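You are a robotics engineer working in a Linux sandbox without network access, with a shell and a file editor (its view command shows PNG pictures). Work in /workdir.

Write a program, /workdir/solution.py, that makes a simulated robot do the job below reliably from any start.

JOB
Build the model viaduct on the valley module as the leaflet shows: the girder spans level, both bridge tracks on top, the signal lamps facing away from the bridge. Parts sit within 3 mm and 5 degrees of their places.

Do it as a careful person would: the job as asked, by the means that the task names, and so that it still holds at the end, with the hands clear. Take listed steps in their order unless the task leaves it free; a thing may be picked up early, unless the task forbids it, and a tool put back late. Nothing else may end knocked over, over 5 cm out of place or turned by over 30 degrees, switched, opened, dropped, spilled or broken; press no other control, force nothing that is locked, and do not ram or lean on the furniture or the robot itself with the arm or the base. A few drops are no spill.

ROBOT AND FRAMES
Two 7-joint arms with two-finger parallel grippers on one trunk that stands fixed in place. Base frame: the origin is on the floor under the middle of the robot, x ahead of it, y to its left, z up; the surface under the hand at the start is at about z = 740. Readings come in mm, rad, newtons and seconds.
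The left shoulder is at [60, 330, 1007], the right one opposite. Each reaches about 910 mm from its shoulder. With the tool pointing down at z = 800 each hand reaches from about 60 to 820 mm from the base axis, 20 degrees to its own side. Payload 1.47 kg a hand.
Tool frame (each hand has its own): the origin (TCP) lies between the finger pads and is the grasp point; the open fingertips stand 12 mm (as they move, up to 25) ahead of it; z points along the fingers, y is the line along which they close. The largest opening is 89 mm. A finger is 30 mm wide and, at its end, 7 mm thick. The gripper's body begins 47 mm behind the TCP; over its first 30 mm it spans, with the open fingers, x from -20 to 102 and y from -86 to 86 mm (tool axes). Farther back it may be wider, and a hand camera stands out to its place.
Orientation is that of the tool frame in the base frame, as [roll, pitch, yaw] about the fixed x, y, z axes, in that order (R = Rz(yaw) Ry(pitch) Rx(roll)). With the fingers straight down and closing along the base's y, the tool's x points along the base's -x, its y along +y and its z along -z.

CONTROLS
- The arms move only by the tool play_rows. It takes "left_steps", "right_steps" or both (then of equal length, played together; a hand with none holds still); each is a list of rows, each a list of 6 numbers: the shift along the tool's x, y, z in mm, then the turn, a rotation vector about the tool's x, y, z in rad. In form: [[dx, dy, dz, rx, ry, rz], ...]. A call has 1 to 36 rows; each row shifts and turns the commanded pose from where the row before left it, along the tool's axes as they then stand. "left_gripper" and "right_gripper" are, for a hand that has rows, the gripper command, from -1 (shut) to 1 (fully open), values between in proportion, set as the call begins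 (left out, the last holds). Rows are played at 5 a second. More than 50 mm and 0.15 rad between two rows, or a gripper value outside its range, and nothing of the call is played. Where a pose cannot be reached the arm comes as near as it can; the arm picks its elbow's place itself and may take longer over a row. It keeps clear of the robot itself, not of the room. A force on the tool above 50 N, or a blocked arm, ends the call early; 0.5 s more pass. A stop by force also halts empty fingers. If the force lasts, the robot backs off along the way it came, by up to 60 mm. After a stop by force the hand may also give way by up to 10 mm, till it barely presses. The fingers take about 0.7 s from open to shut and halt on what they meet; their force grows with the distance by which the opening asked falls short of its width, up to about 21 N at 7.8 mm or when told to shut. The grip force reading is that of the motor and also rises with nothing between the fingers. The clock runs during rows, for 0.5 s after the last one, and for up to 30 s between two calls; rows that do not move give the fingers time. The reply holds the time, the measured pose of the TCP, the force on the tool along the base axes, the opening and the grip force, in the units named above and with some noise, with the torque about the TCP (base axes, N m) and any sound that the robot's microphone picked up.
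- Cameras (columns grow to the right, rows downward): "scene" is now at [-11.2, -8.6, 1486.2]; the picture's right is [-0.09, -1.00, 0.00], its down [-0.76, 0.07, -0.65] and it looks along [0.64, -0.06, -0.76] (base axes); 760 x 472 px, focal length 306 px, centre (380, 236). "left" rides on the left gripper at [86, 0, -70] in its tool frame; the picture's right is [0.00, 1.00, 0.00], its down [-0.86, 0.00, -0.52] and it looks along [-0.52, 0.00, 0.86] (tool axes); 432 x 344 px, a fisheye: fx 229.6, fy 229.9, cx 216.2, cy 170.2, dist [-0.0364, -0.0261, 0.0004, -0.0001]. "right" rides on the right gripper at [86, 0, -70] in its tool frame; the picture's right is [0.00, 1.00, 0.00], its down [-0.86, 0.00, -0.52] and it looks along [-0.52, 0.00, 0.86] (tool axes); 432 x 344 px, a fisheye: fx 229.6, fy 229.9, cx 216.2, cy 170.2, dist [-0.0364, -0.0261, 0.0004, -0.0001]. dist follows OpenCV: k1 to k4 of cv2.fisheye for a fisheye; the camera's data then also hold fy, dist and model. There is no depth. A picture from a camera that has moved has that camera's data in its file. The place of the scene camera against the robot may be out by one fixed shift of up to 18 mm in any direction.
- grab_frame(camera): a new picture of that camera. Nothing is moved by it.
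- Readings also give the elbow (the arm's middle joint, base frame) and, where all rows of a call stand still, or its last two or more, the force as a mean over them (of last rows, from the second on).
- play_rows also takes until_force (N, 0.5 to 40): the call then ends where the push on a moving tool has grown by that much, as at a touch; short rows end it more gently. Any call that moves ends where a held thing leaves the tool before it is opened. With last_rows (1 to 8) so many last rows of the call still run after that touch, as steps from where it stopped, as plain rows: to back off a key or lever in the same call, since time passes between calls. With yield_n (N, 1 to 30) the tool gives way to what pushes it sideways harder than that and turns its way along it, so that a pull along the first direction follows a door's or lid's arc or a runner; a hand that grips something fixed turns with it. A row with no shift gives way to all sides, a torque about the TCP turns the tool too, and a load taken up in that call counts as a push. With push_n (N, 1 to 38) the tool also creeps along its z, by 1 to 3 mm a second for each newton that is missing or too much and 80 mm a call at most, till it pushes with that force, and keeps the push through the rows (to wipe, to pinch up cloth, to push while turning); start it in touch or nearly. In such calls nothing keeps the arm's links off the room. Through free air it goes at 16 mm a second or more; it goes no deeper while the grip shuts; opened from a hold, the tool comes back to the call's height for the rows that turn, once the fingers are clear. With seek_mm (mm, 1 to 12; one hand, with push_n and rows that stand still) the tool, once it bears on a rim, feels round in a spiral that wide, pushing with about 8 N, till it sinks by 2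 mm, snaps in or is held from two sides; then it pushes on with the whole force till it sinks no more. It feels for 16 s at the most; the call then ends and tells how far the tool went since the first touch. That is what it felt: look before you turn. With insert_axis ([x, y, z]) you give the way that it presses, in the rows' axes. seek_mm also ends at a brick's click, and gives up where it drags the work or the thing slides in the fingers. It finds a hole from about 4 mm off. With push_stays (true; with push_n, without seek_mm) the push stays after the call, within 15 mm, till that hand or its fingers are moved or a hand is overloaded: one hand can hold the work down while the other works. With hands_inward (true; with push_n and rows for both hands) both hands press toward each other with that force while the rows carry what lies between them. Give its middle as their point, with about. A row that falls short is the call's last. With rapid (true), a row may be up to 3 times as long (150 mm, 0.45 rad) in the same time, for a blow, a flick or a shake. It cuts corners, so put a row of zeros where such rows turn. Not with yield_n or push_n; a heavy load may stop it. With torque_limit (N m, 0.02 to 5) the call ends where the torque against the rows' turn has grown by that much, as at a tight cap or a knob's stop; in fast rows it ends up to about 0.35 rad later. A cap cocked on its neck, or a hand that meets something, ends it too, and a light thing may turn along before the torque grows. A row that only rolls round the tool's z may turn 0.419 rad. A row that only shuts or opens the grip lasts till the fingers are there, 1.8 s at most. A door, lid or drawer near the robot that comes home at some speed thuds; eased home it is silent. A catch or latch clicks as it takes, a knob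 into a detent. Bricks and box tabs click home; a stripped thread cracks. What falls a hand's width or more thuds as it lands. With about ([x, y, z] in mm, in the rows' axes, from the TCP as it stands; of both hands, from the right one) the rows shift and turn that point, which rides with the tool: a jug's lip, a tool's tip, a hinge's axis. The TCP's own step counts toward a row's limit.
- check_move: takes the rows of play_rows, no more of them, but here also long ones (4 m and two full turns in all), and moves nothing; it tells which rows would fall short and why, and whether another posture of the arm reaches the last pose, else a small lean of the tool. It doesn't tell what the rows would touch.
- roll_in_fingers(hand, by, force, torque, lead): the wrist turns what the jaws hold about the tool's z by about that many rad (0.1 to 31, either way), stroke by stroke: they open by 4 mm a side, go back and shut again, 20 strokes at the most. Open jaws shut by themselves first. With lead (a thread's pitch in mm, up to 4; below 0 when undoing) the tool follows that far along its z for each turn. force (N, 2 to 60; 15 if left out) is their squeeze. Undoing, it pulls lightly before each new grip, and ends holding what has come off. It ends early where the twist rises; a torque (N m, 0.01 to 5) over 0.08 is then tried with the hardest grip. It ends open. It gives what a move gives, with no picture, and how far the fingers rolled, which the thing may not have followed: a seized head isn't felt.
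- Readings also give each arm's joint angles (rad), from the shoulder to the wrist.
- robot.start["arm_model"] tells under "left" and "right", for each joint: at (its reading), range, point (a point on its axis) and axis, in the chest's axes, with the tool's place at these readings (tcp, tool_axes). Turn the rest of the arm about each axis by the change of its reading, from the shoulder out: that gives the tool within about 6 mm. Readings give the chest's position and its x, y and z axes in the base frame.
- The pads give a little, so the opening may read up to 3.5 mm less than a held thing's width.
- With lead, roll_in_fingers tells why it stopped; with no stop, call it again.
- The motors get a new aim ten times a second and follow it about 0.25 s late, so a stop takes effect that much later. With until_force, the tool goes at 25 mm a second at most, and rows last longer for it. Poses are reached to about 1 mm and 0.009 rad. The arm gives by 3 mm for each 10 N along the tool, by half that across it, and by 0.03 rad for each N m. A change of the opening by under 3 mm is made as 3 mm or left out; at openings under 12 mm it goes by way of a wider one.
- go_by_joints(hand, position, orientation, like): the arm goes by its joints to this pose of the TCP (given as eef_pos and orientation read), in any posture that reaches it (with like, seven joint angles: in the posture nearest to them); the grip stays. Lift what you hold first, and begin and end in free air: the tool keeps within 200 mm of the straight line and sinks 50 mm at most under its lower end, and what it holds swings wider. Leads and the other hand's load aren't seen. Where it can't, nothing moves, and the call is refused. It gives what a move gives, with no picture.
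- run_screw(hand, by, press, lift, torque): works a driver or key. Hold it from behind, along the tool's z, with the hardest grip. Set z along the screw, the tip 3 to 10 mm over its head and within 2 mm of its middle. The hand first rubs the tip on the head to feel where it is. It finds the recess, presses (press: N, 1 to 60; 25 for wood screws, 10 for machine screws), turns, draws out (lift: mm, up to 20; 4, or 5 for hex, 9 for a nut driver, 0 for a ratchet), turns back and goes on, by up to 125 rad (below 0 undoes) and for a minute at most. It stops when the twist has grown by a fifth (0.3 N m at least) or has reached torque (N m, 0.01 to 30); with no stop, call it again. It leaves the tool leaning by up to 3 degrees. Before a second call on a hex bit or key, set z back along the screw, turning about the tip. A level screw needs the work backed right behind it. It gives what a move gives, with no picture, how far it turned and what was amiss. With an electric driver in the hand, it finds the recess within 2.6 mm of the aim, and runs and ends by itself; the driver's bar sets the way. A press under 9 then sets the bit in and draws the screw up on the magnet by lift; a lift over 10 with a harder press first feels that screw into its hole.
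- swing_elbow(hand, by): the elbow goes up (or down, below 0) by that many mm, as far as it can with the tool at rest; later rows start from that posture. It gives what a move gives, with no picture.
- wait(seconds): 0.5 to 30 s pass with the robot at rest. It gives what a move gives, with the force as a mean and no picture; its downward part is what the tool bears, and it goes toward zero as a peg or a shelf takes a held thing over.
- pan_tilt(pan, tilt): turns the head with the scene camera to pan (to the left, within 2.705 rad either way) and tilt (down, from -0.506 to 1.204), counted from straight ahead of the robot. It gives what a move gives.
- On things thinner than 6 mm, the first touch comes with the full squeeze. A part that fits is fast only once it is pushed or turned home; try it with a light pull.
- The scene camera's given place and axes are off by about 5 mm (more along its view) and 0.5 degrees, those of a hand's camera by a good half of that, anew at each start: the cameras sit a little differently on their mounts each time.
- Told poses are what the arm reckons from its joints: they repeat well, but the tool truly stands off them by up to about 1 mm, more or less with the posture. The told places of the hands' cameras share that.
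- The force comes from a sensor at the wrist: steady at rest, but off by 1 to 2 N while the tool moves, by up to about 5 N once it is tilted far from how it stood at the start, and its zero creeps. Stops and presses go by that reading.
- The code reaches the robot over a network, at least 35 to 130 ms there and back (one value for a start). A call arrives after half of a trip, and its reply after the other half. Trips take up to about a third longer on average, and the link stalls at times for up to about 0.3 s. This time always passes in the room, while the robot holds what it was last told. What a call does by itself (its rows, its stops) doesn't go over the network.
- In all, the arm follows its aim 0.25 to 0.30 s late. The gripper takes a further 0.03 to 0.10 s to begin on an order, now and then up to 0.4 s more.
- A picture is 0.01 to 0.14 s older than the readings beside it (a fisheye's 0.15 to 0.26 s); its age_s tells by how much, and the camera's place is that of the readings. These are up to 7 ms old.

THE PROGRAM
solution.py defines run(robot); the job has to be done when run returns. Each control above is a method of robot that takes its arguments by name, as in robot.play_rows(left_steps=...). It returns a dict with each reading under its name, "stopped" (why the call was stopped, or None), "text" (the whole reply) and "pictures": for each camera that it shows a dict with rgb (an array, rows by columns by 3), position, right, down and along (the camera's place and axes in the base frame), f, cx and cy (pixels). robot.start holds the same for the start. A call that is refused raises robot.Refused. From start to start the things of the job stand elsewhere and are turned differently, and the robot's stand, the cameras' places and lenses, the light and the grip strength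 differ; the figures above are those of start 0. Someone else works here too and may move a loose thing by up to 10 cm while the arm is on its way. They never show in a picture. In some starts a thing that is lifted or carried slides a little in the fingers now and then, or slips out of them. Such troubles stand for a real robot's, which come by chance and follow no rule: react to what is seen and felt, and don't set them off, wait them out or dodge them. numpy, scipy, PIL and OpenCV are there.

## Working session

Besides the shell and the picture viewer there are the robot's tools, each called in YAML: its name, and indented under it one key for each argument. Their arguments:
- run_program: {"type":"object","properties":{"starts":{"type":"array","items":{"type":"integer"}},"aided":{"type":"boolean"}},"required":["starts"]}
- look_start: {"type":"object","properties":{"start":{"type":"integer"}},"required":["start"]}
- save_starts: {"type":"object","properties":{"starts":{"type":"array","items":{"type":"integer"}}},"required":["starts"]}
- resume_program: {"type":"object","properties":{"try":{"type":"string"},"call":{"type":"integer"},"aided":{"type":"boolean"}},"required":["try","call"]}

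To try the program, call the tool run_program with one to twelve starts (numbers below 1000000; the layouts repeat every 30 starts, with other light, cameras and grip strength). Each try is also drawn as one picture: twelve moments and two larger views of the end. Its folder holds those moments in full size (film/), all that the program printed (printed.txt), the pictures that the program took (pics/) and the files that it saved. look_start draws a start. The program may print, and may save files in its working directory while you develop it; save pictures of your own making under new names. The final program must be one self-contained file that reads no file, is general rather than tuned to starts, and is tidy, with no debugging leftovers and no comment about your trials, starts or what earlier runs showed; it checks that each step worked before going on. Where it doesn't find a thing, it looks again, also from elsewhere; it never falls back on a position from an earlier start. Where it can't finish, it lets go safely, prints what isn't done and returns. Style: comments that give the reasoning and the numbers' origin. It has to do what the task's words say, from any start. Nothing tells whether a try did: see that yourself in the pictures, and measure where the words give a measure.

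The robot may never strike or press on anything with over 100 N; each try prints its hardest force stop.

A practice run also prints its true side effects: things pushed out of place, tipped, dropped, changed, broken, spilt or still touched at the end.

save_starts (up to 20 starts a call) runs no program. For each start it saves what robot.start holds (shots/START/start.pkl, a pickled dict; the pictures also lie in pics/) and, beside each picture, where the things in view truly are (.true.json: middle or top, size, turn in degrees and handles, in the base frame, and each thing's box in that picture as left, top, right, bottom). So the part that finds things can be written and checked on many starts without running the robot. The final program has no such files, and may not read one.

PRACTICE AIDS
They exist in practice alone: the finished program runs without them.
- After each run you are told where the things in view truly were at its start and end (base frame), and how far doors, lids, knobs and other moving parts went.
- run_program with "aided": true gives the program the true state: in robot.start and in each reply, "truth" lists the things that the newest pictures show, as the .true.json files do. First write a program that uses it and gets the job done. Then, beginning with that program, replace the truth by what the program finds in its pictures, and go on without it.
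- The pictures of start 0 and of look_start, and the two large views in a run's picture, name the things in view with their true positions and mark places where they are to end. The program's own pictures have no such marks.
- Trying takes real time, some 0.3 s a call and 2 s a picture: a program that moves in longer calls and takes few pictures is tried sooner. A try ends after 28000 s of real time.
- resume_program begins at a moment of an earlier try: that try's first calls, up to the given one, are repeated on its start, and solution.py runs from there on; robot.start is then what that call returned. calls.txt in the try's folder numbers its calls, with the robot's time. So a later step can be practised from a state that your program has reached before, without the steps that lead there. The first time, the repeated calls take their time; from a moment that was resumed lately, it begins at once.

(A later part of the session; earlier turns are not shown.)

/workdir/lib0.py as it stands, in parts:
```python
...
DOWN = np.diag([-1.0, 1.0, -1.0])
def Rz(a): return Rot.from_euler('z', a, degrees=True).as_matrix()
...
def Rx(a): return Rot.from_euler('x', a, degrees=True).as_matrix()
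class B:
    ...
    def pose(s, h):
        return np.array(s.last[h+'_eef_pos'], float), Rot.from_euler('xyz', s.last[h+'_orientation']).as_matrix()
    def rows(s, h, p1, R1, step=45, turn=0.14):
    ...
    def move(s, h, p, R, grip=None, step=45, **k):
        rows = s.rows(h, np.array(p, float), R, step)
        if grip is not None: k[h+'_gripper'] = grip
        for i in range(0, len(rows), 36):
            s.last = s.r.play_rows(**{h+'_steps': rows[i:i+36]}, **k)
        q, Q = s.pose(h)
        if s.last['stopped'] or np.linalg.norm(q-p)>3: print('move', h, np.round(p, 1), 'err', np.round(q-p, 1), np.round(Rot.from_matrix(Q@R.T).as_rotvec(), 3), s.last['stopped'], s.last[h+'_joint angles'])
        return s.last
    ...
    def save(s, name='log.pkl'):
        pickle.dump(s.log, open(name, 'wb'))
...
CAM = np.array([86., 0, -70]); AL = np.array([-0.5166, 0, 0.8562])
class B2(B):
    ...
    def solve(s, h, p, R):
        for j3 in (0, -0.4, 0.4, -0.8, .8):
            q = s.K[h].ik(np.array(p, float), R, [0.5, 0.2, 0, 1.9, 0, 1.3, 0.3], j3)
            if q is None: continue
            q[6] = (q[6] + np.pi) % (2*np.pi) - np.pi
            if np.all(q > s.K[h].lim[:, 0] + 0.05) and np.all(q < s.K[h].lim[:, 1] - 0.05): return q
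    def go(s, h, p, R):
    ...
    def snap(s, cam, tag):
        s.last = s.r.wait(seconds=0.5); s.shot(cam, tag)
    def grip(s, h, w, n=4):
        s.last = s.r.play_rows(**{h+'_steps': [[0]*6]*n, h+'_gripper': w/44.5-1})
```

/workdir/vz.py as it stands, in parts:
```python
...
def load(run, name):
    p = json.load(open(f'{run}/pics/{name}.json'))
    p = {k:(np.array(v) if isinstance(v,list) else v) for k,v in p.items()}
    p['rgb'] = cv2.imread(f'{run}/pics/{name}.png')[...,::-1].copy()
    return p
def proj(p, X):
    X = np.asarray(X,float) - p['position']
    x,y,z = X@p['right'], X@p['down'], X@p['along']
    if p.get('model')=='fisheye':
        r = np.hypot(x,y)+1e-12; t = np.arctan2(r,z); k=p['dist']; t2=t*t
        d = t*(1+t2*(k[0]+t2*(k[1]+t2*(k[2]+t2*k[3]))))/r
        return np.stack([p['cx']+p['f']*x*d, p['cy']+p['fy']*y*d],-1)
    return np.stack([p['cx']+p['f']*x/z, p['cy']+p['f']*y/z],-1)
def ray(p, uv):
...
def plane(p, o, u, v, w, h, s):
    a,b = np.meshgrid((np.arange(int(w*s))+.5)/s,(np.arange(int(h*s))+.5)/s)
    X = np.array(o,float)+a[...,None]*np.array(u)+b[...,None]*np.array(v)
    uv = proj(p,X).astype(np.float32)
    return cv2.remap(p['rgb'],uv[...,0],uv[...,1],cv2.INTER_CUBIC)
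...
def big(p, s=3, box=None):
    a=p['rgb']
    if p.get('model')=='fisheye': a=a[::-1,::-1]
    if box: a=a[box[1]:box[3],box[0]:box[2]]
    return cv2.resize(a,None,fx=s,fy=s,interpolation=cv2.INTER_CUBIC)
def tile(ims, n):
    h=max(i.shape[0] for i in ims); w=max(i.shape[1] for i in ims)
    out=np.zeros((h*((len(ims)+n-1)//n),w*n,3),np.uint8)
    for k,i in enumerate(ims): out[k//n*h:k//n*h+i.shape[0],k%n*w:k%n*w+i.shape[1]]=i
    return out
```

run_program:
  starts: [0]
  aided: true

```text
start 0: the program ran to its end; ended at 224 s after 208 calls; force stops 0; side effects: none; picture: runs/006_start0/film.png
truly, at the start (base frame, mm): short stone pier middle [586.0, -340.0, 774.0], turned 27.0 degrees; tall stone pier middle [542.0, 171.0, 790.0], turned 159.0 degrees; medium stone pier middle [785.0, 269.0, 782.0], turned -19.0 degrees; stone abutment middle [480.0, 254.0, 770.0], turned -146.0 degrees; bridge track middle [483.0, 50.0, 745.0], turned -90.0 degrees; track signal middle [559.0, 267.0, 781.0], turned -159.0 degrees; stone abutment middle [785.0, -327.0, 770.0], turned -30.0 degrees; bridge track middle [482.0, -143.0, 745.0], turned -99.0 degrees; track signal middle [547.0, -247.0, 781.0], turned -145.0 degrees; girder span middle [656.0, 327.0, 750.0], turned -176.0 degrees; girder span middle [556.0, 61.0, 750.0], turned -97.0 degrees; girder span middle [483.0, -351.0, 750.0], turned -78.0 degrees; girder span middle [710.0, -364.0, 750.0], turned 70.0 degrees; valley module middle [647.0, -40.0, 808.0], turned -90.0 degrees; viaduct leaflet middle [782.0, -40.0, 885.0], turned -90.0 degrees; green plug middle [478.0, -490.0, 746.0], turned -90.0 degrees
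truly, at the end (base frame, mm): short stone pier middle [586.0, -340.0, 774.0], turned 27.0 degrees; tall stone pier middle [542.0, 171.0, 790.0], turned 159.0 degrees; medium stone pier middle [785.0, 269.0, 782.0], turned -19.0 degrees; stone abutment middle [480.0, 254.0, 770.0], turned -146.0 degrees; bridge track middle [483.0, 50.0, 745.0], turned -90.0 degrees; track signal middle [559.0, 267.0, 781.0], turned -159.0 degrees; stone abutment middle [785.0, -327.0, 770.0], turned -30.0 degrees; bridge track middle [482.0, -143.0, 745.0], turned -99.0 degrees; track signal middle [547.0, -247.0, 781.0], turned -145.0 degrees; girder span middle [656.0, 327.0, 750.0], turned -176.0 degrees; girder span middle [556.0, 61.0, 750.0], turned -97.0 degrees; girder span middle [483.0, -351.0, 750.0], turned -78.0 degrees; girder span middle [710.0, -364.0, 750.0], turned 70.0 degrees; green lead middle [364.0, -519.0, 743.0]; green plug middle [478.0, -490.0, 746.0], turned -90.0 degrees; green plug middle [478.0, -548.0, 746.0], turned -90.0 degrees
00] [ 0.2  0.  -0.1] [-0.004 -0.002 -0.001] [-0.13 -0.    0.12  0.    0.   -0.   -0.01] 4.1 None
89 88.8
70 69.9
55 54.8
45 44.8
38 38.1
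28 28.1
20 20.0
14 14.1
0 0.0
go left [ 350  450 1000] [-0.3  0.7 -0.2] [-0.002 -0.003 -0.002] [-0.02 -0.    0.02  0.    0.01 -0.   -0.02] 2.4 None
go right [ 520 -240 1000] [ 0.2  0.6 -0.6] [0.001 0.001 0.004] [ 0.02  0.   -0.02 -0.   -0.    0.   -0.  ] 6.0 None
go right [ 560. -240.  975.] [ 0.5 -0.1 -0.1] [0.001 0.003 0.002] [ 0.02  0.   -0.02 -0.01  0.    0.01 -0.01] 1.0 None
[0.187, 0.258, -0.024, 1.737, 0.005, 1.143, -2.981]
[0.168, 0.475, -0.021, 1.569, 0.01, 1.098, -2.991]
[0.223, 0.546, 0.007, 1.47, -0.003, 1.126, -2.913]
[0.319, 0.668, 0.042, 1.377, -0.028, 1.096, -2.777]
[0.41, 0.799, 0.065, 1.187, -0.051, 1.159, -2.667]
[0.421, 0.503, 0.098, 1.386, -0.051, 1.253, -2.618]
go right [ 560. -100.  975.] [-0.2  0.3 -0.2] [-0.001 -0.003 -0.003] [-0.01 -0.    0.01  0.   -0.   -0.    0.01] 1.6 None
[0.375, 0.571, 0.003, 1.388, -0.002, 1.185, -1.979]
[0.18, 0.435, -0.03, 1.602, 0.014, 1.108, -2.211]
go right [ 560. -270.  975.] [0.  0.  0.1] [ 0.004  0.002 -0.002] [ 0.07  0.   -0.08 -0.    0.01  0.   -0.01] 1.6 None
[0.101, 0.419, 0.003, 1.635, -0.002, 1.086, -1.466]
[0.204, 0.475, 0.042, 1.569, -0.024, 1.098, -1.318]
[0.279, 0.565, 0.066, 1.518, -0.044, 1.059, -1.213]
[0.356, 0.656, 0.087, 1.401, -0.054, 1.086, -1.119]
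go right [ 540. -160.  975.] [-0.2 -0.2 -0.4] [-0.001 -0.001  0.001] [-0.01 -0.    0.    0.   -0.   -0.    0.  ] 1.5 None
[0.333, 0.166, 0.009, 1.944, -0.003, 1.03, -0.442]
go right [ 500. -210.  975.] [ 0.3 -0.2  0.2] [-0.001 -0.005 -0.003] [ 0.04 -0.   -0.04  0.   -0.   -0.    0.01] 1.6 None
[0.3, -0.003, -0.033, 2.154, 0.002, 0.995, 0.26]
[0.442, 0.171, 0.098, 1.941, -0.021, 1.028, 0.546]
go right [ 540. -100.  975.] [0.2 0.3 0.1] [0.    0.005 0.001] [-0.01  0.    0.01 -0.01 -0.    0.01 -0.  ] 1.6 None
[0.433, 0.236, 0.014, 1.857, -0.007, 1.044, 1.241]
go right [560. -70. 975.] [ 0.2  0.4 -0.1] [ 0.     0.004 -0.   ] [ 0.04  0.   -0.04 -0.01  0.02  0.01 -0.01] 1.7 None
[0.436, 0.646, -0.021, 1.384, 0.009, 1.11, 1.988]
[0.347, 0.529, -0.04, 1.513, 0.028, 1.096, 1.871]
[0.237, 0.447, -0.082, 1.599, 0.038, 1.103, 1.717]
go right [ 480 -190 1000] [0.3 0.2 0.4] [ 0.002 -0.002 -0.004] [ 0. -0. -0. -0. -0. -0.  0.] 4.2 None
89 88.8
70 69.9
55 54.8
45 44.8
38 38.1
28 28.1
20 20.0
14 13.7
0 0.0
go right [ 350 -450 1000] [0.1 0.  0. ] [-0.003  0.     0.002] [-0.02  0.    0.02 -0.    0.   -0.   -0.01] 2.2 None
```

```bash
cd /workdir; sed -i "s/^        print('go', h.*/        if s.last['stopped']: print('go', h, np.round(p), s.last['stopped'])/" lib0.py; cat lib0.py > solution.py; cat >> solution.py <<'E'
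def run(robot):
    b = B2(robot)
    b.go('left', [430, 250, 1020], Rz(90) @ DOWN)
    R = Rx(12) @ np.array([[0,0,1.],[1,0,0],[0,1,0]]).T
    camp = np.array([330., -60, 1010])
    def station(camp):
        p = camp - R @ CAM
        b.last = robot.go_by_joints(hand='right', position=p.tolist(), orientation=Rot.from_matrix(R).as_euler('xyz').tolist())
    station(camp)
    # the empty gripper from the side
    for yw in (90, 180, 270):
        for w in ((89, 60, 30, 0) if yw != 180 else (30,)):
            b.go('left', [330, 150, 880], Rz(yw) @ DOWN); b.grip('left', w); b.snap('right', f'grip {yw} {w}')
        b.grip('left', 50)
        b.go('left', [330, 220, 800], Rz(yw) @ DOWN); b.snap('right', f'gripfar {yw}')
        b.go('left', [330, 220, 900], Rz(yw) @ DOWN)
    parts = [('abut', 480, 254, 34, 809, 66, 790), ('sig', 559, 267, 21, 834, 40, 810), ('pier', 542, 171, 159, 848, 66, 835), ('track', 483, 50+70, 90, 765, 55, 745), ('span', 556, 61-25, 83, 774, 42, 750)]
    for name, x, y, yaw, z, op, zt in parts:
        b.go('left', [x, y, 980], Rz(90) @ DOWN); b.grip('left', 89)
        for yw in (0, 60, 120, 180, 240, 300):
            G = Rz(yw) @ DOWN
            if name in ('track', 'span') and yw in (0, 120, 240): continue
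            zz = 890 if name != 'sig' else 885
            t = np.array([x, y, zt]) ; d = G @ np.array([-0.25, 0, 1.]); p = t - d*(zz+70-zt) - G @ CAM
            if b.go('left', p + [0, 0, 40], G):
                b.move('left', p, G); b.snap('left', f'{name} top {yw}'); b.move('left', p + [0, 0, 40], G)
        G = Rz(yaw) @ DOWN
        b.go('left', [x, y, 950], G); b.grip('left', op)
        b.move('left', [x, y, z+25], G); b.snap('left', name+' above')
        b.move('left', [x, y, z], G, until_force=10); b.snap('left', name+' at')
        b.grip('left', 0, 5)
        print(name, yaw, b.last['left_width'], b.last['left_gripper_force'], b.last['left_eef_pos'], b.last['left_wrist_force'])
        b.move('left', [x, y, 1020], G)
        off = {'abut': 25, 'sig': 30, 'pier': 45, 'span': 5, 'track': 8}[name]
        P = np.array([330, 25 + {'track': 25, 'span': 25}.get(name, 0), 995+off])
        b.go('left', P+[0, 120, 30], Rz(180) @ DOWN); b.snap('left', name+' air')
        for yw in [180, 135, 90, 225, 270, 315, 45]:
            Q = P.copy()
            if name == 'track':
                if yw in (270, 315, 225): continue
                Q = P + Rz(yw) @ np.array([140*(yw != 180), 0, 0]) * 0.95 - [0, 30*(yw != 180), 0]
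            if name == 'span' and yw in (90, 135, 45): Q = P + [0, 35, 0]
            b.go('left', Q + [0, 80, 30], Rz(yw) @ DOWN)
            b.move('left', Q, Rz(yw) @ DOWN); b.snap('right', f'{name} {yw}')
            b.move('left', Q + [0, 80, 30], Rz(yw) @ DOWN)
        b.go('left', P + [0, 120, 30], Rz(180) @ DOWN)
        for t in (35, 70):
            b.move('left', P+[60*(name=='track'), {'pier':85,'sig':60,'abut':45}.get(name,10), -25], Rx(-t) @ Rz(180) @ DOWN); b.snap('right', f'{name} under {t}')
        b.move('left', P+[0, 120, 30], Rz(180) @ DOWN)
        b.go('left', [x, y, 1000], G)
        b.move('left', [x, y, z+20], G)
        b.move('left', [x, y, z], G, until_force=5)
        b.grip('left', op)
        b.move('left', [x, y, 950], G)
    b.save()
E
```

```text
(no output)
```

run_program:
  starts: [0]
  aided: true

```text
start 0: the program ran to its end; ended at 620 s after 473 calls; force stops 0; side effects: none; picture: runs/007_start0/film.png
truly, at the start (base frame, mm): short stone pier middle [586.0, -340.0, 774.0], turned 27.0 degrees; tall stone pier middle [542.0, 171.0, 790.0], turned 159.0 degrees; medium stone pier middle [785.0, 269.0, 782.0], turned -19.0 degrees; stone abutment middle [480.0, 254.0, 770.0], turned -146.0 degrees; bridge track middle [483.0, 50.0, 745.0], turned -90.0 degrees; track signal middle [559.0, 267.0, 781.0], turned -159.0 degrees; stone abutment middle [785.0, -327.0, 770.0], turned -30.0 degrees; bridge track middle [482.0, -143.0, 745.0], turned -99.0 degrees; track signal middle [547.0, -247.0, 781.0], turned -145.0 degrees; girder span middle [656.0, 327.0, 750.0], turned -176.0 degrees; girder span middle [556.0, 61.0, 750.0], turned -97.0 degrees; girder span middle [483.0, -351.0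, 750.0], turned -78.0 degrees; girder span middle [710.0, -364.0, 750.0], turned 70.0 degrees; valley module middle [647.0, -40.0, 808.0], turned -90.0 degrees; viaduct leaflet middle [782.0, -40.0, 885.0], turned -90.0 degrees; green plug middle [478.0, -490.0, 746.0], turned -90.0 degrees
truly, at the end (base frame, mm): short stone pier middle [586.0, -340.0, 774.0], turned 27.0 degrees; tall stone pier middle [542.0, 171.0, 790.0], turned 159.0 degrees; medium stone pier middle [785.0, 269.0, 782.0], turned -19.0 degrees; stone abutment middle [479.0, 255.0, 770.0], turned -146.0 degrees; bridge track middle [483.0, 49.0, 745.0], turned -90.0 degrees; track signal middle [560.0, 267.0, 781.0], turned -159.0 degrees; stone abutment middle [785.0, -327.0, 770.0], turned -30.0 degrees; bridge track middle [482.0, -143.0, 745.0], turned -99.0 degrees; track signal middle [547.0, -247.0, 781.0], turned -145.0 degrees; girder span middle [656.0, 327.0, 750.0], turned -176.0 degrees; girder span middle [560.0, 60.0, 750.0], turned -97.0 degrees; girder span middle [483.0, -351.0, 750.0], turned -78.0 degrees; girder span middle [710.0, -364.0, 750.0], turned 70.0 degrees; valley module middle [647.0, -40.0, 808.0], turned -90.0 degrees; viaduct leaflet middle [782.0, -40.0, 885.0], turned -90.0 degrees; wheelset middle [530.0, 374.0, 754.0], turned -90.0 degrees
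abut 34 38.1 20.8 [480.0, 254.2, 808.9] [-0.2, -0.1, 0.3]
move left [480 254 809] err [-0.1  0.  -0.2] [ 0.005  0.004 -0.003] stopped in row 1 (left hand): the force on the tool changed by as much as was asked; the commanded pose now lies on the row's line, as far along as the tool got [0.232, 0.133, -0.051, 2.391, 0.002, 0.623, -2.372]
sig 21 14.1 20.5 [559.0, 267.1, 833.8] [-0.1, 0.0, -0.1]
pier 159 38.1 20.7 [541.8, 171.3, 848.7] [-0.1, -0.3, 0.3]
track 90 30.7 20.8 [482.9, 120.1, 764.8] [-0.4, 0.0, 0.0]
span 83 28.1 21.0 [555.9, 36.5, 773.5] [0.1, 0.0, 0.1]
```

```bash
cd /workdir; python3 - <<'E'
from vz import *
L=pickle.load(open('runs/007_start0/log.pkl','rb'))
print([(i,l[0]) for i,l in enumerate(L)])
def T(tags,s,n,box=None,flip=True,name='a'):
    ims=[]
    for i,l in enumerate(L):
        if l[0] in tags:
            im=big(l[2]['pictures'][l[1]],s,box) 
            if flip: im=im[::-1,::-1].copy()
            cv2.putText(im,f'{i} '+l[0],(5,20),0,0.6,(255,255,0),2); ims.append(im)
    save(name,tile(ims,n))
T([l[0] for l in L[:12]],0.9,4)
T(['abut 180','abut 135','abut 90','abut 270','abut under 70','pier 180','pier 90','sig 180','sig 90','sig 270','track 180','track 135','track 90','track under 35','track under 70','span 180','span 270','span under 70'],1.25,6,(116,100,316,344),name='b')
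E
```

```text
[(0, 'grip 90 89'), (1, 'grip 90 60'), (2, 'grip 90 30'), (3, 'grip 90 0'), (4, 'gripfar 90'), (5, 'grip 180 30'), (6, 'gripfar 180'), (7, 'grip 270 89'), (8, 'grip 270 60'), (9, 'grip 270 30'), (10, 'grip 270 0'), (11, 'gripfar 270'), (12, 'abut top 0'), (13, 'abut top 60'), (14, 'abut top 120'), (15, 'abut top 180'), (16, 'abut top 240'), (17, 'abut top 300'), (18, 'abut above'), (19, 'abut at'), (20, 'abut air'), (21, 'abut 180'), (22, 'abut 135'), (23, 'abut 90'), (24, 'abut 225'), (25, 'abut 270'), (26, 'abut 315'), (27, 'abut 45'), (28, 'abut under 35'), (29, 'abut under 70'), (30, 'sig top 0'), (31, 'sig top 60'), (32, 'sig top 120'), (33, 'sig top 180'), (34, 'sig top 240'), (35, 'sig top 300'), (36, 'sig above'), (37, 'sig at'), (38, 'sig air'), (39, 'sig 180'), (40, 'sig 135'), (41, 'sig 90'), (42, 'sig 225'), (43, 'sig 270'), (44, 'sig 315'), (45, 'sig 45'), (46, 'sig under 35'), (47, 'sig under 70'), (48, 'pier top 0'), (49, 'pier top 60'), (50, 'pier top 120'), (51, 'pier top 180'), (52, 'pier top 240'), (53, 'pier top 300'), (54, 'pier above'), (55, 'pier at'), (56, 'pier air'), (57, 'pier 180'), (58, 'pier 135'), (59, 'pier 90'), (60, 'pier 225'), (61, 'pier 270'), (62, 'pier 315'), (63, 'pier 45'), (64, 'pier under 35'), (65, 'pier under 70'), (66, 'track top 60'), (67, 'track top 180'), (68, 'track top 300'), (69, 'track above'), (70, 'track at'), (71, 'track air'), (72, 'track 180'), (73, 'track 135'), (74, 'track 90'), (75, 'track 45'), (76, 'track under 35'), (77, 'track under 70'), (78, 'span top 60'), (79, 'span top 180'), (80, 'span top 300'), (81, 'span above'), (82, 'span at'), (83, 'span air'), (84, 'span 180'), (85, 'span 135'), (86, 'span 90'), (87, 'span 225'), (88, 'span 270'), (89, 'span 315'), (90, 'span 45'), (91, 'span under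 35'), (92, 'span under 70')]
```

View /workdir/v/a.png

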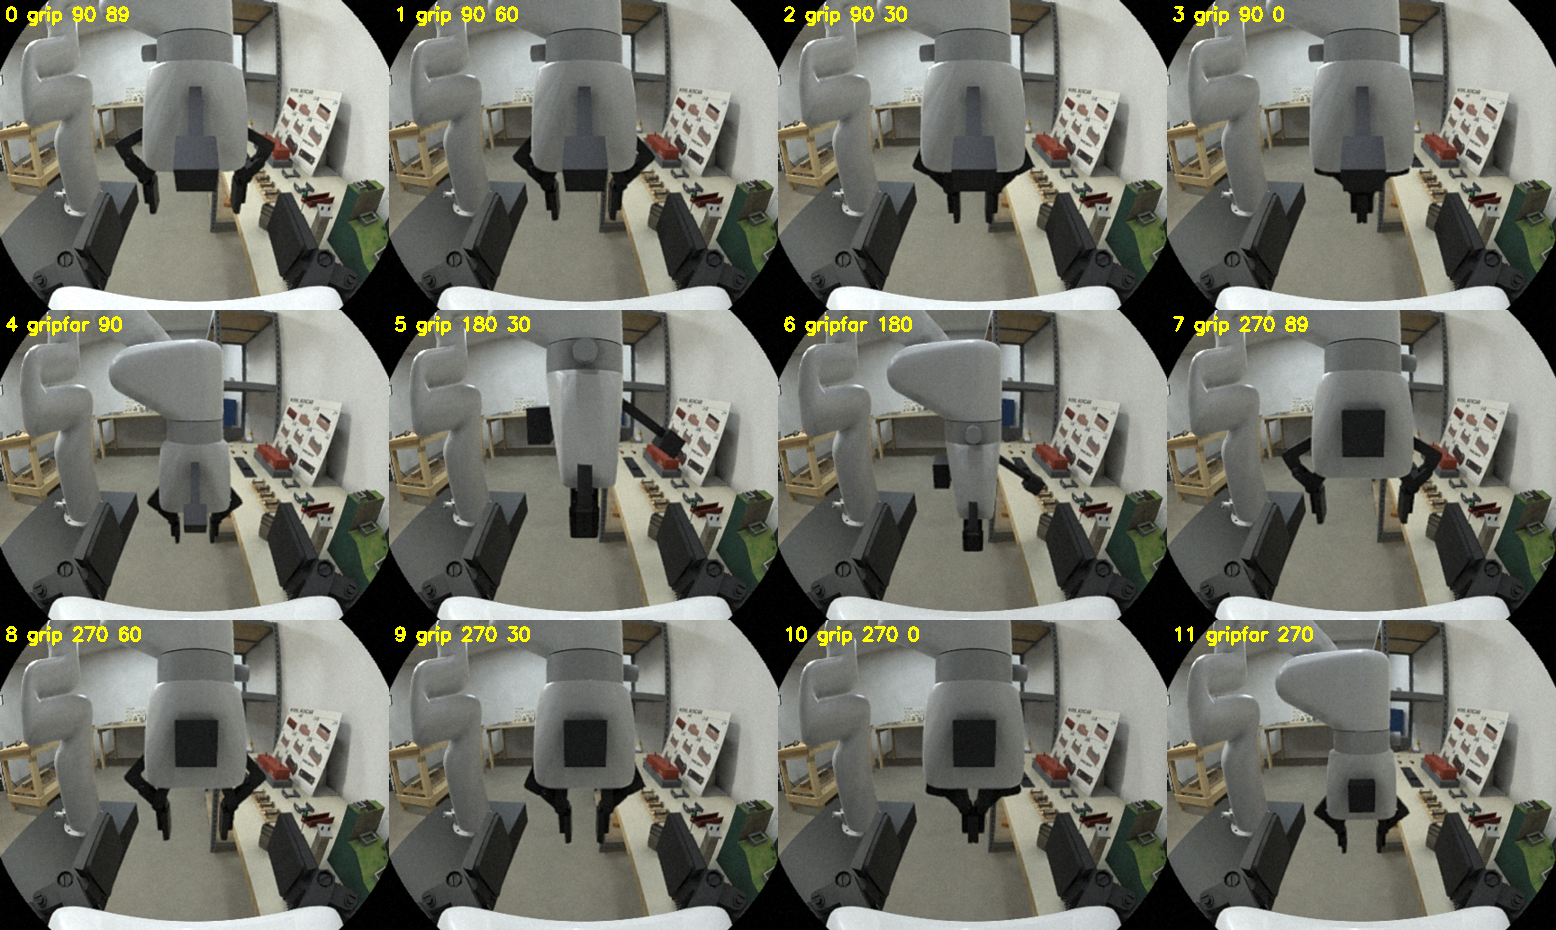

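View /workdir/v/b.png

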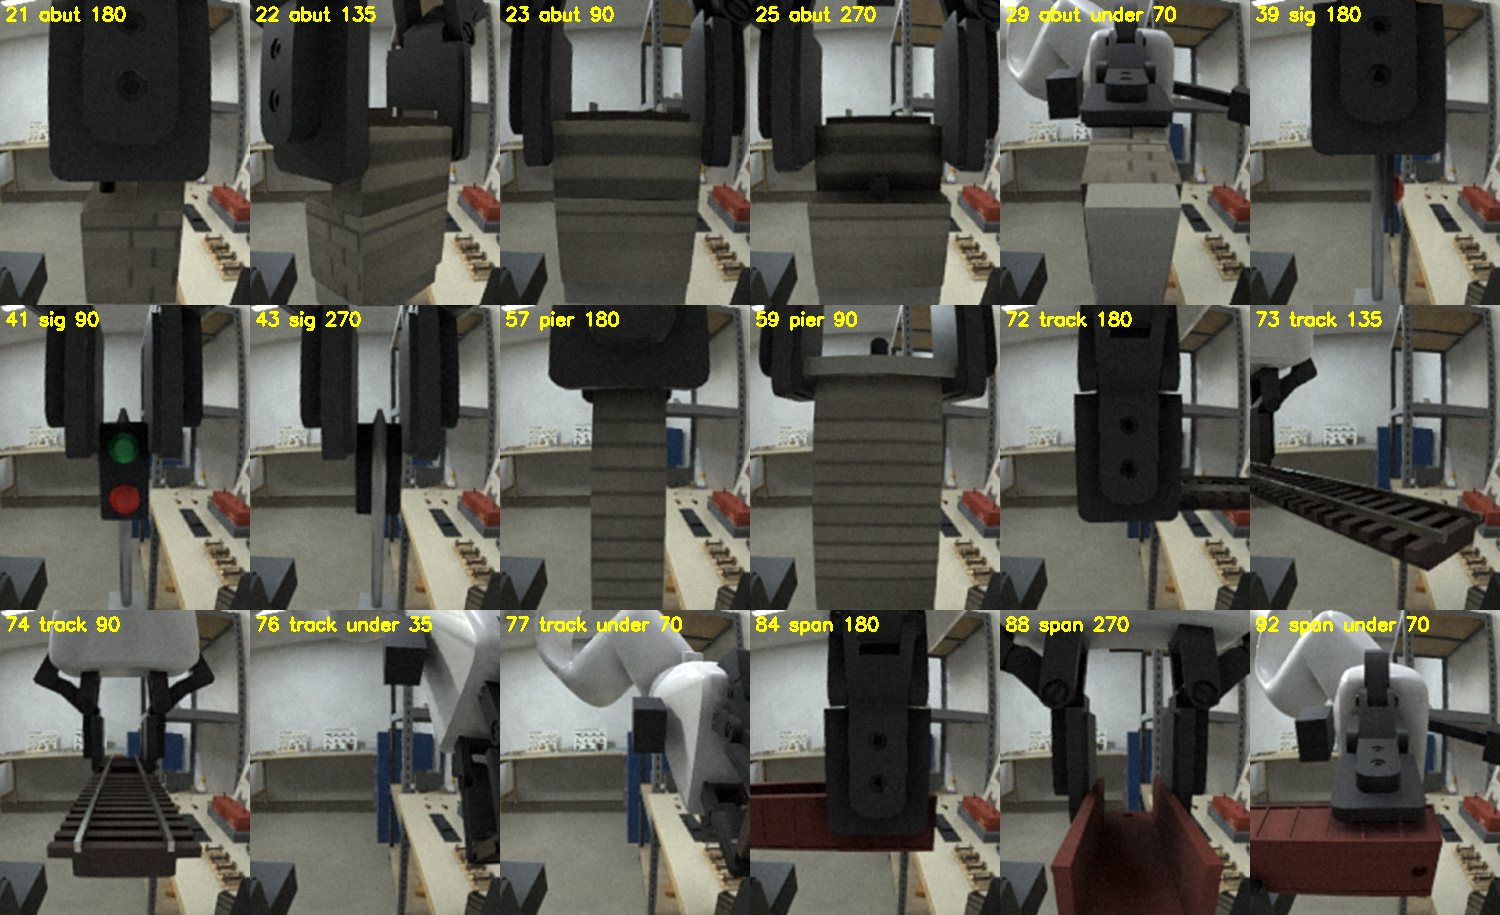

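```bash
cd /workdir; cat > ba.py <<'E'
from vz import *
from scipy.spatial.transform import Rotation as Rot
from scipy.optimize import least_squares
import scipy.sparse as sp, sys
def corr(p, c, v=np.zeros(6)):
    A=np.array([p['right'],p['down'],p['along']]).T
    A=Rot.from_matrix(A).as_matrix()
    q=dict(p); q['position']=p['position']+A@c[:3]+v[:3]
    A=Rot.from_rotvec(v[3:]).as_matrix()@A@Rot.from_rotvec(c[3:]).as_matrix()
    q['right'],q['down'],q['along']=A.T
    return q
if __name__=='__main__':
  L=[l for l in pickle.load(open('runs/006_start0/log.pkl','rb')) if l[0].startswith('mod')]
  V=[l[2]['pictures'][l[1]] for l in L]; H=[l[1]=='right' for l in L]
  # planar rectification at z=790 then SIFT
  sift=cv2.SIFT_create(contrastThreshold=0.015)
  F=[]
  for p in V:
    im=cv2.resize(cv2.cvtColor(p['rgb'],cv2.COLOR_RGB2GRAY),None,fx=2,fy=2,interpolation=cv2.INTER_CUBIC)
    m=np.zeros(im.shape,np.uint8); cv2.circle(m,(432,340),400,255,-1); m[620:]=0; m[470:,:260]=0; m[470:,600:]=0; m[400:,180:340]=0; m[400:,530:690]=0
    k,d=sift.detectAndCompute(im,m); uv=np.array([(np.array(a.pt)-0.25+0.5)/2-0.5 for a in k]); F.append((uv,d,ray(p,uv)))
  M=[]
  bf=cv2.BFMatcher()
  for i in range(len(V)):
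    for j in range(i):
      if np.linalg.norm(V[i]['position']-V[j]['position'])>260: continue
      for a,b in bf.knnMatch(F[i][1],F[j][1],k=2):
        if a.distance<0.75*b.distance:
          r1,r2=F[i][2][a.queryIdx],F[j][2][a.trainIdx]; n=np.cross(r1,r2); bl=V[j]['position']-V[i]['position']
          if np.linalg.norm(n)<0.12: continue
          t=np.linalg.lstsq(np.c_[r1,-r2],bl,rcond=None)[0]
          if t.min()<60 or t.max()>400: continue
          if abs(n@bl)/np.linalg.norm(n)<8: M.append((i,a.queryIdx,j,a.trainIdx))
  par={}
  def fd(a):
    while par.setdefault(a,a)!=a: a=par[a]
    return a
  for i,a,j,b in M: par[fd((i,a))]=fd((j,b))
  tr={}
  for a in list(par): tr.setdefault(fd(a),[]).append(a)
  tr=[t for t in tr.values() if len(t)>=3 and len(set(a[0] for a in t))==len(t)]
  print(len(M),len(tr))
  vi=np.array([a[0] for t in tr for a in t]); ti=np.array([k for k,t in enumerate(tr) for a in t]); uv=np.array([F[a[0]][0][a[1]] for t in tr for a in t])
  w=np.ones(len(vi))
  def cams(x): return [corr(p,x[6*h:6*h+6],x[12+6*i:18+6*i]) for i,(p,h) in enumerate(zip(V,H))]
  rc=np.zeros((len(vi),3))
  for i,p in enumerate(V): rc[vi==i]=ray(p,uv[vi==i])@np.array([p['right'],p['down'],p['along']]).T
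  def res(x,full=False):
    C=cams(x); O=np.array([c['position'] for c in C])[vi]; A=np.array([[c['right'],c['down'],c['along']] for c in C])[vi]
    D=np.einsum('ni,nij->nj',rc,A); P=(np.eye(3)-D[:,:,None]*D[:,None,:])*w[:,None,None]
    N=np.zeros((len(tr),3,3)); b=np.zeros((len(tr),3)); np.add.at(N,ti,P); np.add.at(b,ti,np.einsum('nij,nj->ni',P,O))
    X=np.linalg.solve(N+1e-9*np.eye(3),b[...,None])[...,0]; d=X[ti]-O; d/=np.linalg.norm(d,axis=1)[:,None]
    e=np.cross(d,D)*230
    if full: return e,X
    return np.r_[(e*np.sqrt(w)[:,None]).ravel()/0.35,(x[12:].reshape(-1,6)/[.3,.3,.3,.001,.001,.001]).ravel(),x[:12]/np.tile([3,3,3,.006,.006,.006],2)]
  x=np.zeros(12+6*len(V))
  for it in range(8):
    r=res(x); J=np.array([(res(x+d)-r)/d.sum() for d in np.diag(np.tile([1e-3]*3+[1e-5]*3,len(x)//6))]).T
    x=x-np.linalg.lstsq(J,r,rcond=None)[0]
    e,X=res(x,True); n=np.linalg.norm(e,axis=1); w=1/(1+(n/max(0.5,3-it))**2)**2+1e-6
    print(np.round(x[:12],4),np.median(n))
  print('sd',np.round(np.sqrt(np.diag(np.linalg.inv(J.T@J)))[:12],4))
  print(np.round(x[12:].reshape(-1,6)*[1,1,1,1e3,1e3,1e3],2)[::3])
  pickle.dump((x,X,np.bincount(ti,n)/np.bincount(ti)),open('ba0.pkl','wb'))
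E
python3 ba.py
```

```text
11920 1197
[ 6.5280e-01 -7.9550e+00 -6.0420e+00 -4.9100e-02 -7.4000e-03 -2.4900e-02
  3.4000e+00 -7.7752e+00 -7.1500e-02 -4.3100e-02 -3.3000e-03  2.9000e-03] 3.5579094093165957
[-1.1793e+00  6.1320e-01 -3.4642e+00 -1.6000e-03 -1.4000e-03 -8.4000e-03
 -2.8020e-01 -6.6800e-01  2.6126e+00 -5.0000e-04  4.1000e-03 -1.5000e-03] 0.8652752158211537
[-1.6805e+00  1.4441e+00 -2.5243e+00  1.3000e-03 -6.0000e-04 -6.1000e-03
 -3.4570e-01 -6.9200e-02  3.6323e+00  2.0000e-03  3.6000e-03 -2.0000e-03] 0.42158822638152255
[-1.7800e+00  1.6088e+00 -2.5459e+00  1.6000e-03 -5.0000e-04 -5.6000e-03
 -3.1770e-01  3.2700e-02  3.6382e+00  2.0000e-03  3.4000e-03 -2.1000e-03] 0.34980506836999486
[-1.9815e+00  1.6877e+00 -2.5296e+00  1.9000e-03  3.0000e-04 -5.5000e-03
 -2.5860e-01 -5.1600e-02  3.6162e+00  1.5000e-03  3.1000e-03 -2.1000e-03] 0.31533266877669874
[-1.9993e+00  1.6145e+00 -2.3514e+00  1.9000e-03  3.0000e-04 -5.4000e-03
 -2.9910e-01 -1.8310e-01  3.7741e+00  1.3000e-03  3.2000e-03 -2.0000e-03] 0.2978742069973634
[-1.9800e+00  1.6442e+00 -2.5117e+00  1.7000e-03  3.0000e-04 -5.5000e-03
 -2.7530e-01 -5.2100e-02  3.6499e+00  1.4000e-03  3.2000e-03 -2.1000e-03] 0.28613492817806474
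[-1.8493e+00  1.5912e+00 -2.6017e+00  1.2000e-03 -2.0000e-04 -5.7000e-03
 -2.8790e-01 -3.7600e-02  3.5856e+00  1.3000e-03  3.2000e-03 -2.1000e-03] 0.27980491257070683
sd [1.1690e-01 1.0923e+00 1.8015e+00 4.0000e-04 5.0000e-04 5.0000e-04
 1.0620e-01 1.0913e+00 1.8019e+00 4.0000e-04 5.0000e-04 5.0000e-04]
[[ 0.04 -0.08  0.09  0.37 -0.05 -0.28]
 [-0.16  0.3   0.21  0.81 -0.24 -0.25]
 [ 0.16  0.51  0.07 -0.26  1.05 -0.23]
 [ 0.16  0.21 -0.13  0.32 -0.08 -0.36]
 [ 0.19  0.14  0.22  0.1  -0.81  0.06]
 [ 0.44 -0.   -0.31  0.34  1.7   0.28]
 [-0.12 -0.08 -0.07 -0.29  0.4  -0.04]
 [-0.18  0.05 -0.08 -0.17 -0.31 -0.03]
 [ 0.23  0.1   0.12 -1.92 -0.31 -0.22]
 [-0.2   0.08 -0.19  0.45  0.41  0.6 ]
 [-0.01 -0.63 -0.11 -0.68  0.16 -0.35]
 [ 0.18 -0.77  0.02 -0.24 -0.57  0.2 ]
 [-0.13 -0.16  0.07 -0.26  0.12  0.41]]
```

```bash
cd /workdir; cat > me.py <<'E'
from ba import *
x,X,er=pickle.load(open('ba0.pkl','rb'))
C={'left':x[:6].copy(),'right':x[6:12].copy()}
def pic(l): return corr(l[2]['pictures'][l[1]],C[l[1]])
def tool(l,h='left'):
    r=l[3]; return np.array(r[h+'_eef_pos']),Rot.from_euler('xyz',r[h+'_orientation']).as_matrix()
def grid(p,o,u,v,a0,a1,b0,b1,s=10,step=5,gam=0.7):
    o,u,v=map(np.array,(o,u,v))
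    ps=p if isinstance(p,list) else [p]
    im=np.median([plane(q,o+u*a0+v*b1,u,-v,a1-a0,b1-b0,s) for q in ps],0)
    im=(255*np.clip(im/np.percentile(im,99),0,1)**gam).astype(np.uint8)
    for a in range(int(np.ceil(a0/step))*step,int(a1),step):
        for b in range(int(np.ceil(b0/step))*step,int(b1),step):
            c=(int((a-a0)*s),int((b1-b)*s)); cv2.drawMarker(im,c,(0,255,255),0,7 if a%(2*step)==0 and b%(2*step)==0 else 2,1)
        if a%(2*step)==0: cv2.putText(im,str(a),(int((a-a0)*s)-8,12),0,0.4,(255,255,0),1)
    for b in range(int(np.ceil(b0/step))*step,int(b1),step):
        if b%(2*step)==0: cv2.putText(im,str(b),(0,int((b1-b)*s)+4),0,0.4,(255,255,0),1)
    return im
E
python3 - <<'E'
from me import *
L=pickle.load(open('runs/007_start0/log.pkl','rb'))
L5=pickle.load(open('runs/005_start0/log.pkl','rb'))
def side(l,off,axis,zt,*a,**k):
    p,R=tool(l); c=pic(l)
    n=R[:,axis]*np.sign((c['position']-p)@R[:,axis])
    return grid(c,p+n*off+R[:,2]*zt,R[:,1-axis],-R[:,2],*a,**k)
ims=[side(L[21],19,1,69,-22,22,-5,68,s=8),side(L[23],10,0,69,-24,24,-5,68,s=8),side(L[25],12,0,69,-24,24,-5,68,s=8),
side(L[39],0,1,94,-14,14,-5,68,s=8),side(L[41],4,0,94,-14,14,17,90,s=8)]
save('a',np.hstack(ims))
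ims=[side(L[57],17,1,108.5,-20,20,-5,105,s=7),side(L[59],10,0,108.5,-26,26,-5,105,s=7),side(L5[26],17,1,75,-20,20,-5,105,s=7),side(L5[28],10,0,75,-26,26,-5,105,s=7),side(L5[17],6,0,54.5,-16,16,-5,105,s=7)]
save('b',np.hstack(ims))
E
```

```text
(no output)
```

View /workdir/v/a.png

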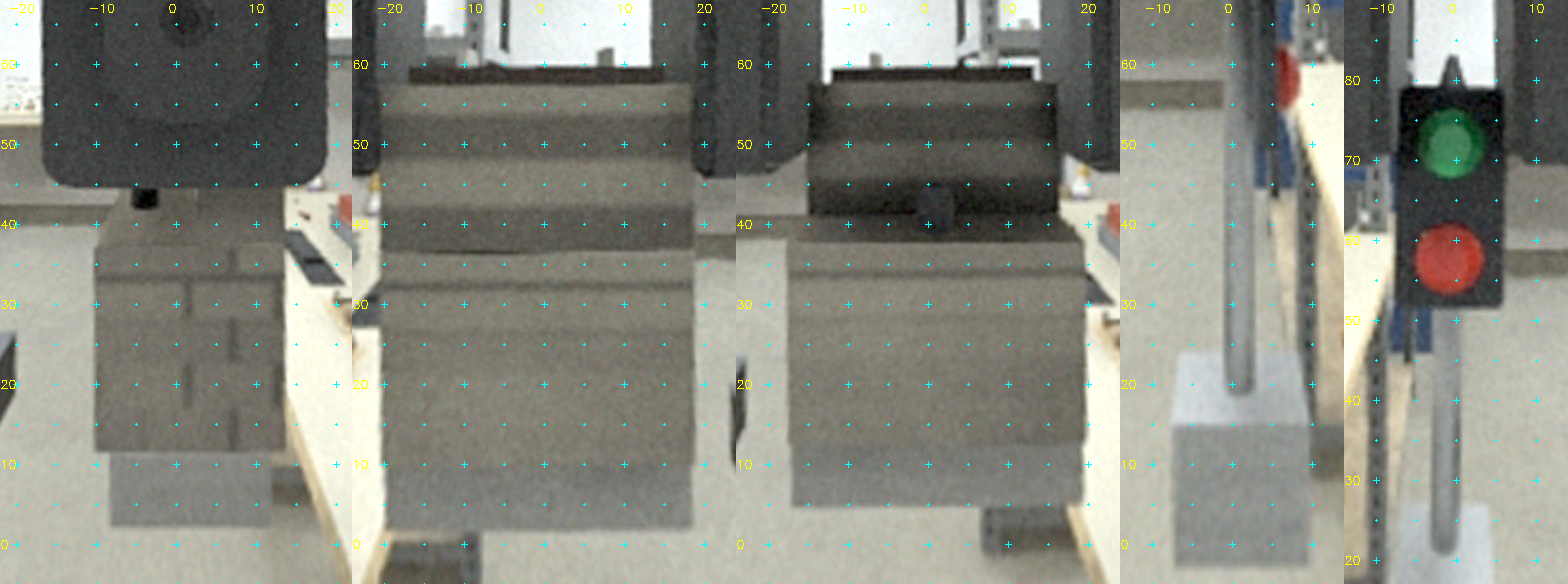

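View /workdir/v/b.png

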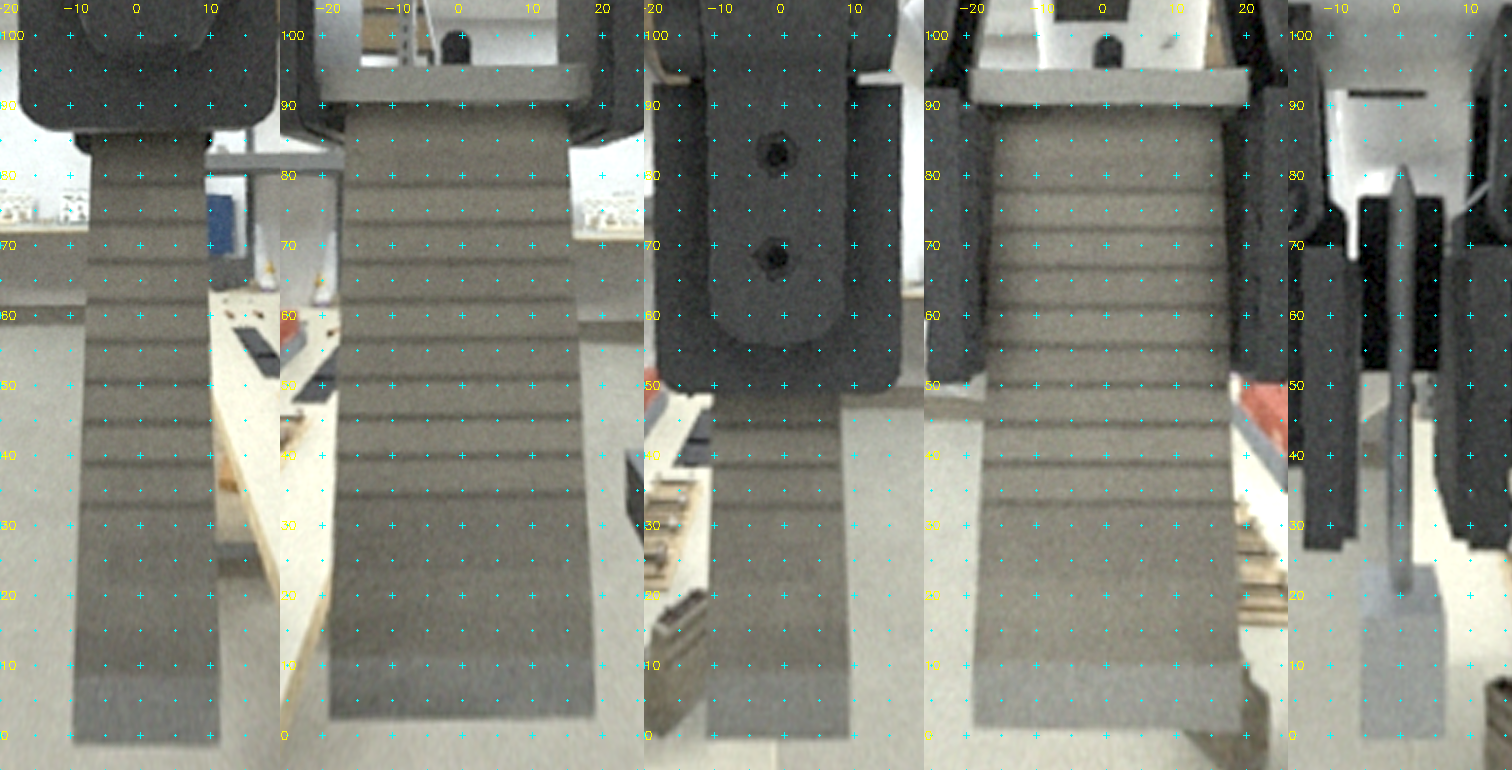

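```bash
cd /workdir; python3 - <<'E'
from me import *
L=[l for l in pickle.load(open('runs/006_start0/log.pkl','rb')) if l[0].startswith('mod')]
V=[corr(l[2]['pictures'][l[1]],x[6*(l[1]=='right'):][:6],x[12+6*i:18+6*i]) for i,l in enumerate(L)]
def good(c,dmax=210):
    out=[]
    for p in V:
        uv=proj(p,c); d=np.linalg.norm(p['position']-c)
        if d<dmax and 130<uv[0]<300 and 30<uv[1]<215 and (p['position'][2]-c[2])/d>0.75: out.append(p)
    return out
ims=[]
for (cx,cy,z0,w,h) in [(647,136,820,22,28),(647,48,790,22,28),(647,-40,760,22,28),(647,-128,775,22,28),(647,-216,820,22,28),(613,168,876,22,16),(681,-248,876,22,16)]:
    ps=good(np.array([cx,cy,z0]),230)
    sc=[]
    zs=np.arange(z0-20,z0+20,0.5)
    for z in zs:
        S=np.array([plane(p,[cx+h,cy+w,z],[0,-1,0],[-1,0,0],2*w,2*h,2).astype(float) for p in ps])
        g=S.min(3); g/=g.mean((1,2),keepdims=True); m=np.median(g,0)
        sc.append(np.mean(np.hypot(*np.gradient(m))**2))
    z=zs[np.argmax(sc)]; print(cx,cy,len(ps),z)
    ims.append(grid(ps,[647,-40,z],[0,-1,0],[1,0,0],-(cy+40)-w,-(cy+40)+w,cx-647-h,cx-647+h,s=8))
save('a',tile(ims,4))
ok=(er<0.5)
Y=X[ok]
lf=Y[(Y[:,0]>700)&(Y[:,2]>800)&(abs(Y[:,1]+40)<200)]
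print(len(lf),np.polyfit(lf[:,2]-740,lf[:,0]-647,1))
tb=Y[(Y[:,0]<590)&(Y[:,2]<765)]; print(np.round(np.sort(tb[:,2]),1)[::4])
E
```

```text
647 136 7 825.5
647 48 8 800.0
647 -40 10 768.0
647 -128 8 783.0
647 -216 7 825.0
613 168 5 879.5
681 -248 2 879.5
273 [ 0.32316566 63.4092122 ]
[743.  744.8 746.1 749.3 750.3 750.9 751.1 751.3 751.8 752.1 752.5 752.9
 754.4 754.7]
```

View /workdir/v/a.png

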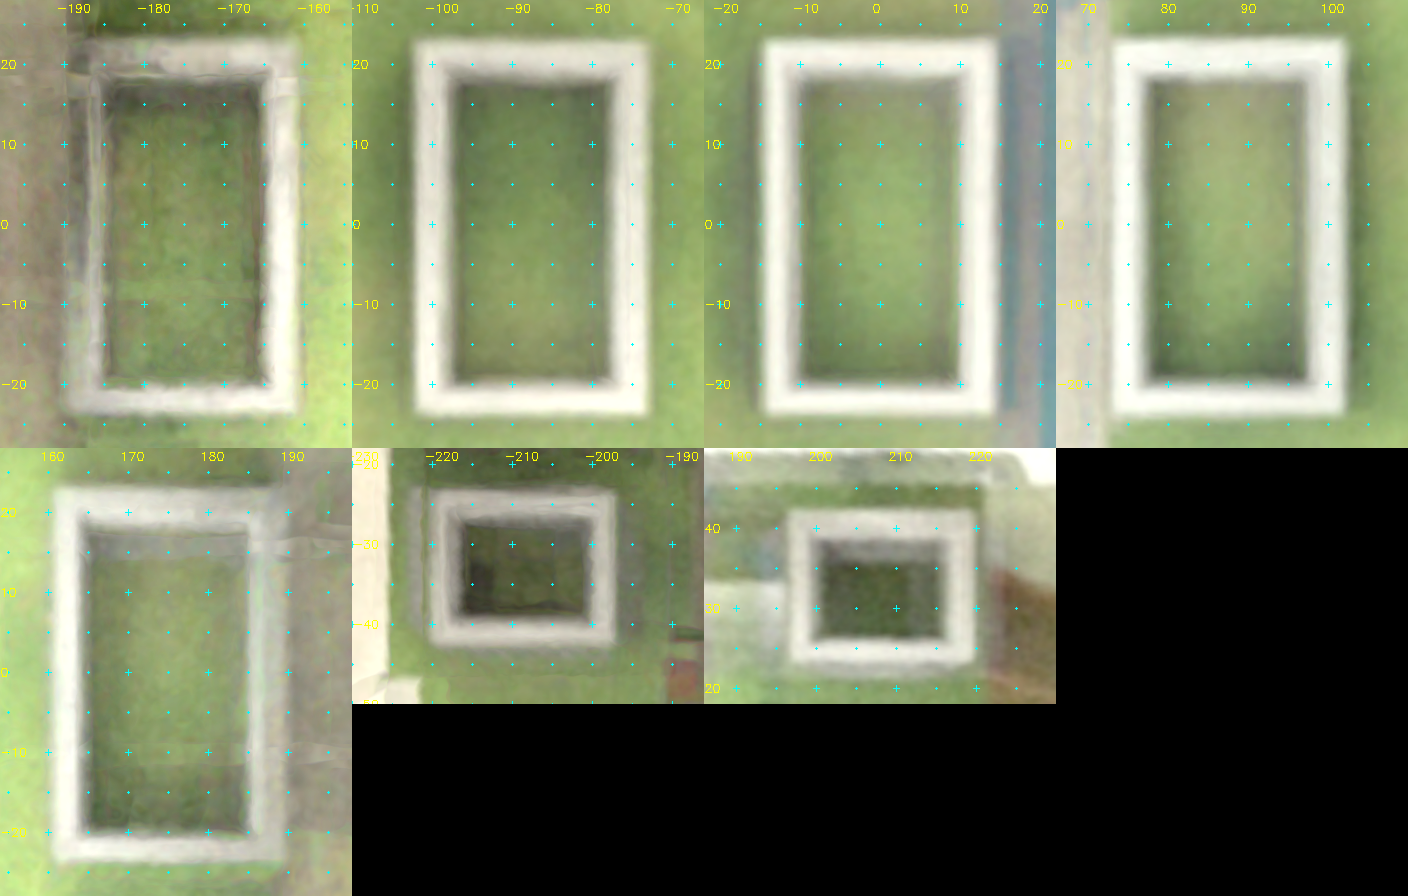

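```bash
cd /workdir; python3 - <<'E'
from me import *
for h in C: C[h][:3]+=3.0*np.array([0,0.5166,0.8562])
L6=pickle.load(open('runs/006_start0/log.pkl','rb'))
L=pickle.load(open('runs/007_start0/log.pkl','rb'))
L5=pickle.load(open('runs/005_start0/log.pkl','rb'))
def crop(l,c,r,s):
    p=pic(l); u,v=proj(p,c).round().astype(int); a=p['rgb'][v-r:v+r,u-r:u+r][::-1,::-1]
    a=cv2.resize(a,None,fx=s,fy=s,interpolation=cv2.INTER_CUBIC); return (255*np.clip(a/np.percentile(a,99),0,1)**0.7).astype(np.uint8)
ims=[crop(L6[1],[614,169,876],40,4.8),crop(L6[3],[647,48,797],40,4.8),crop(L6[10],[647,135,822],40,4.8),crop(L6[8],[647,168,872],60,3.2)]
p,R=tool(L[74]); ims.append(grid(pic(L[74]),p+R@[-158,0,24.8],R[:,1],-R[:,2],-19,19,-10,20,s=10))
p,R=tool(L[88]); ims.append(grid(pic(L[88]),p+R@[68.5,0,33.5],R[:,1],-R[:,2],-19,19,-8,26,s=10))
p,R=tool(L5[36]); ims.append(grid(pic(L5[36]),p+R@[0,0,28.9],R[:,1],-R[:,0],-19,19,-48,-14,s=10))
ims.append(grid([pic(L[i]) for i in range(12,18)],[480,254,796],[np.cos(np.radians(-146)),np.sin(np.radians(-146)),0],[-np.sin(np.radians(-146)),np.cos(np.radians(-146)),0],-20,20,-22,22,s=8))
ims.append(grid([pic(L[i]) for i in range(12,18)],[480,254,779],[np.cos(np.radians(-146)),np.sin(np.radians(-146)),0],[-np.sin(np.radians(-146)),np.cos(np.radians(-146)),0],-20,20,-22,22,s=8))
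a=np.radians(159)
ims.append(grid([pic(L[i]) for i in range(48,54)],[542,171,837],[np.cos(a),np.sin(a),0],[-np.sin(a),np.cos(a),0],-20,20,-22,22,s=8))
p,R=tool(L[71]); ims.append(grid(pic(L[71]),p+R@[0,0,17.5],R[:,1],-R[:,0],-19,19,-24,16,s=9))
p,R=tool(L[92]); ims.append(grid(pic(L[92]),p+R@[0,0,33.5],R[:,0],R[:,1],-24,14,-19,19,s=10))
save('a',tile(ims,4))
E
```

```text
(no output)
```

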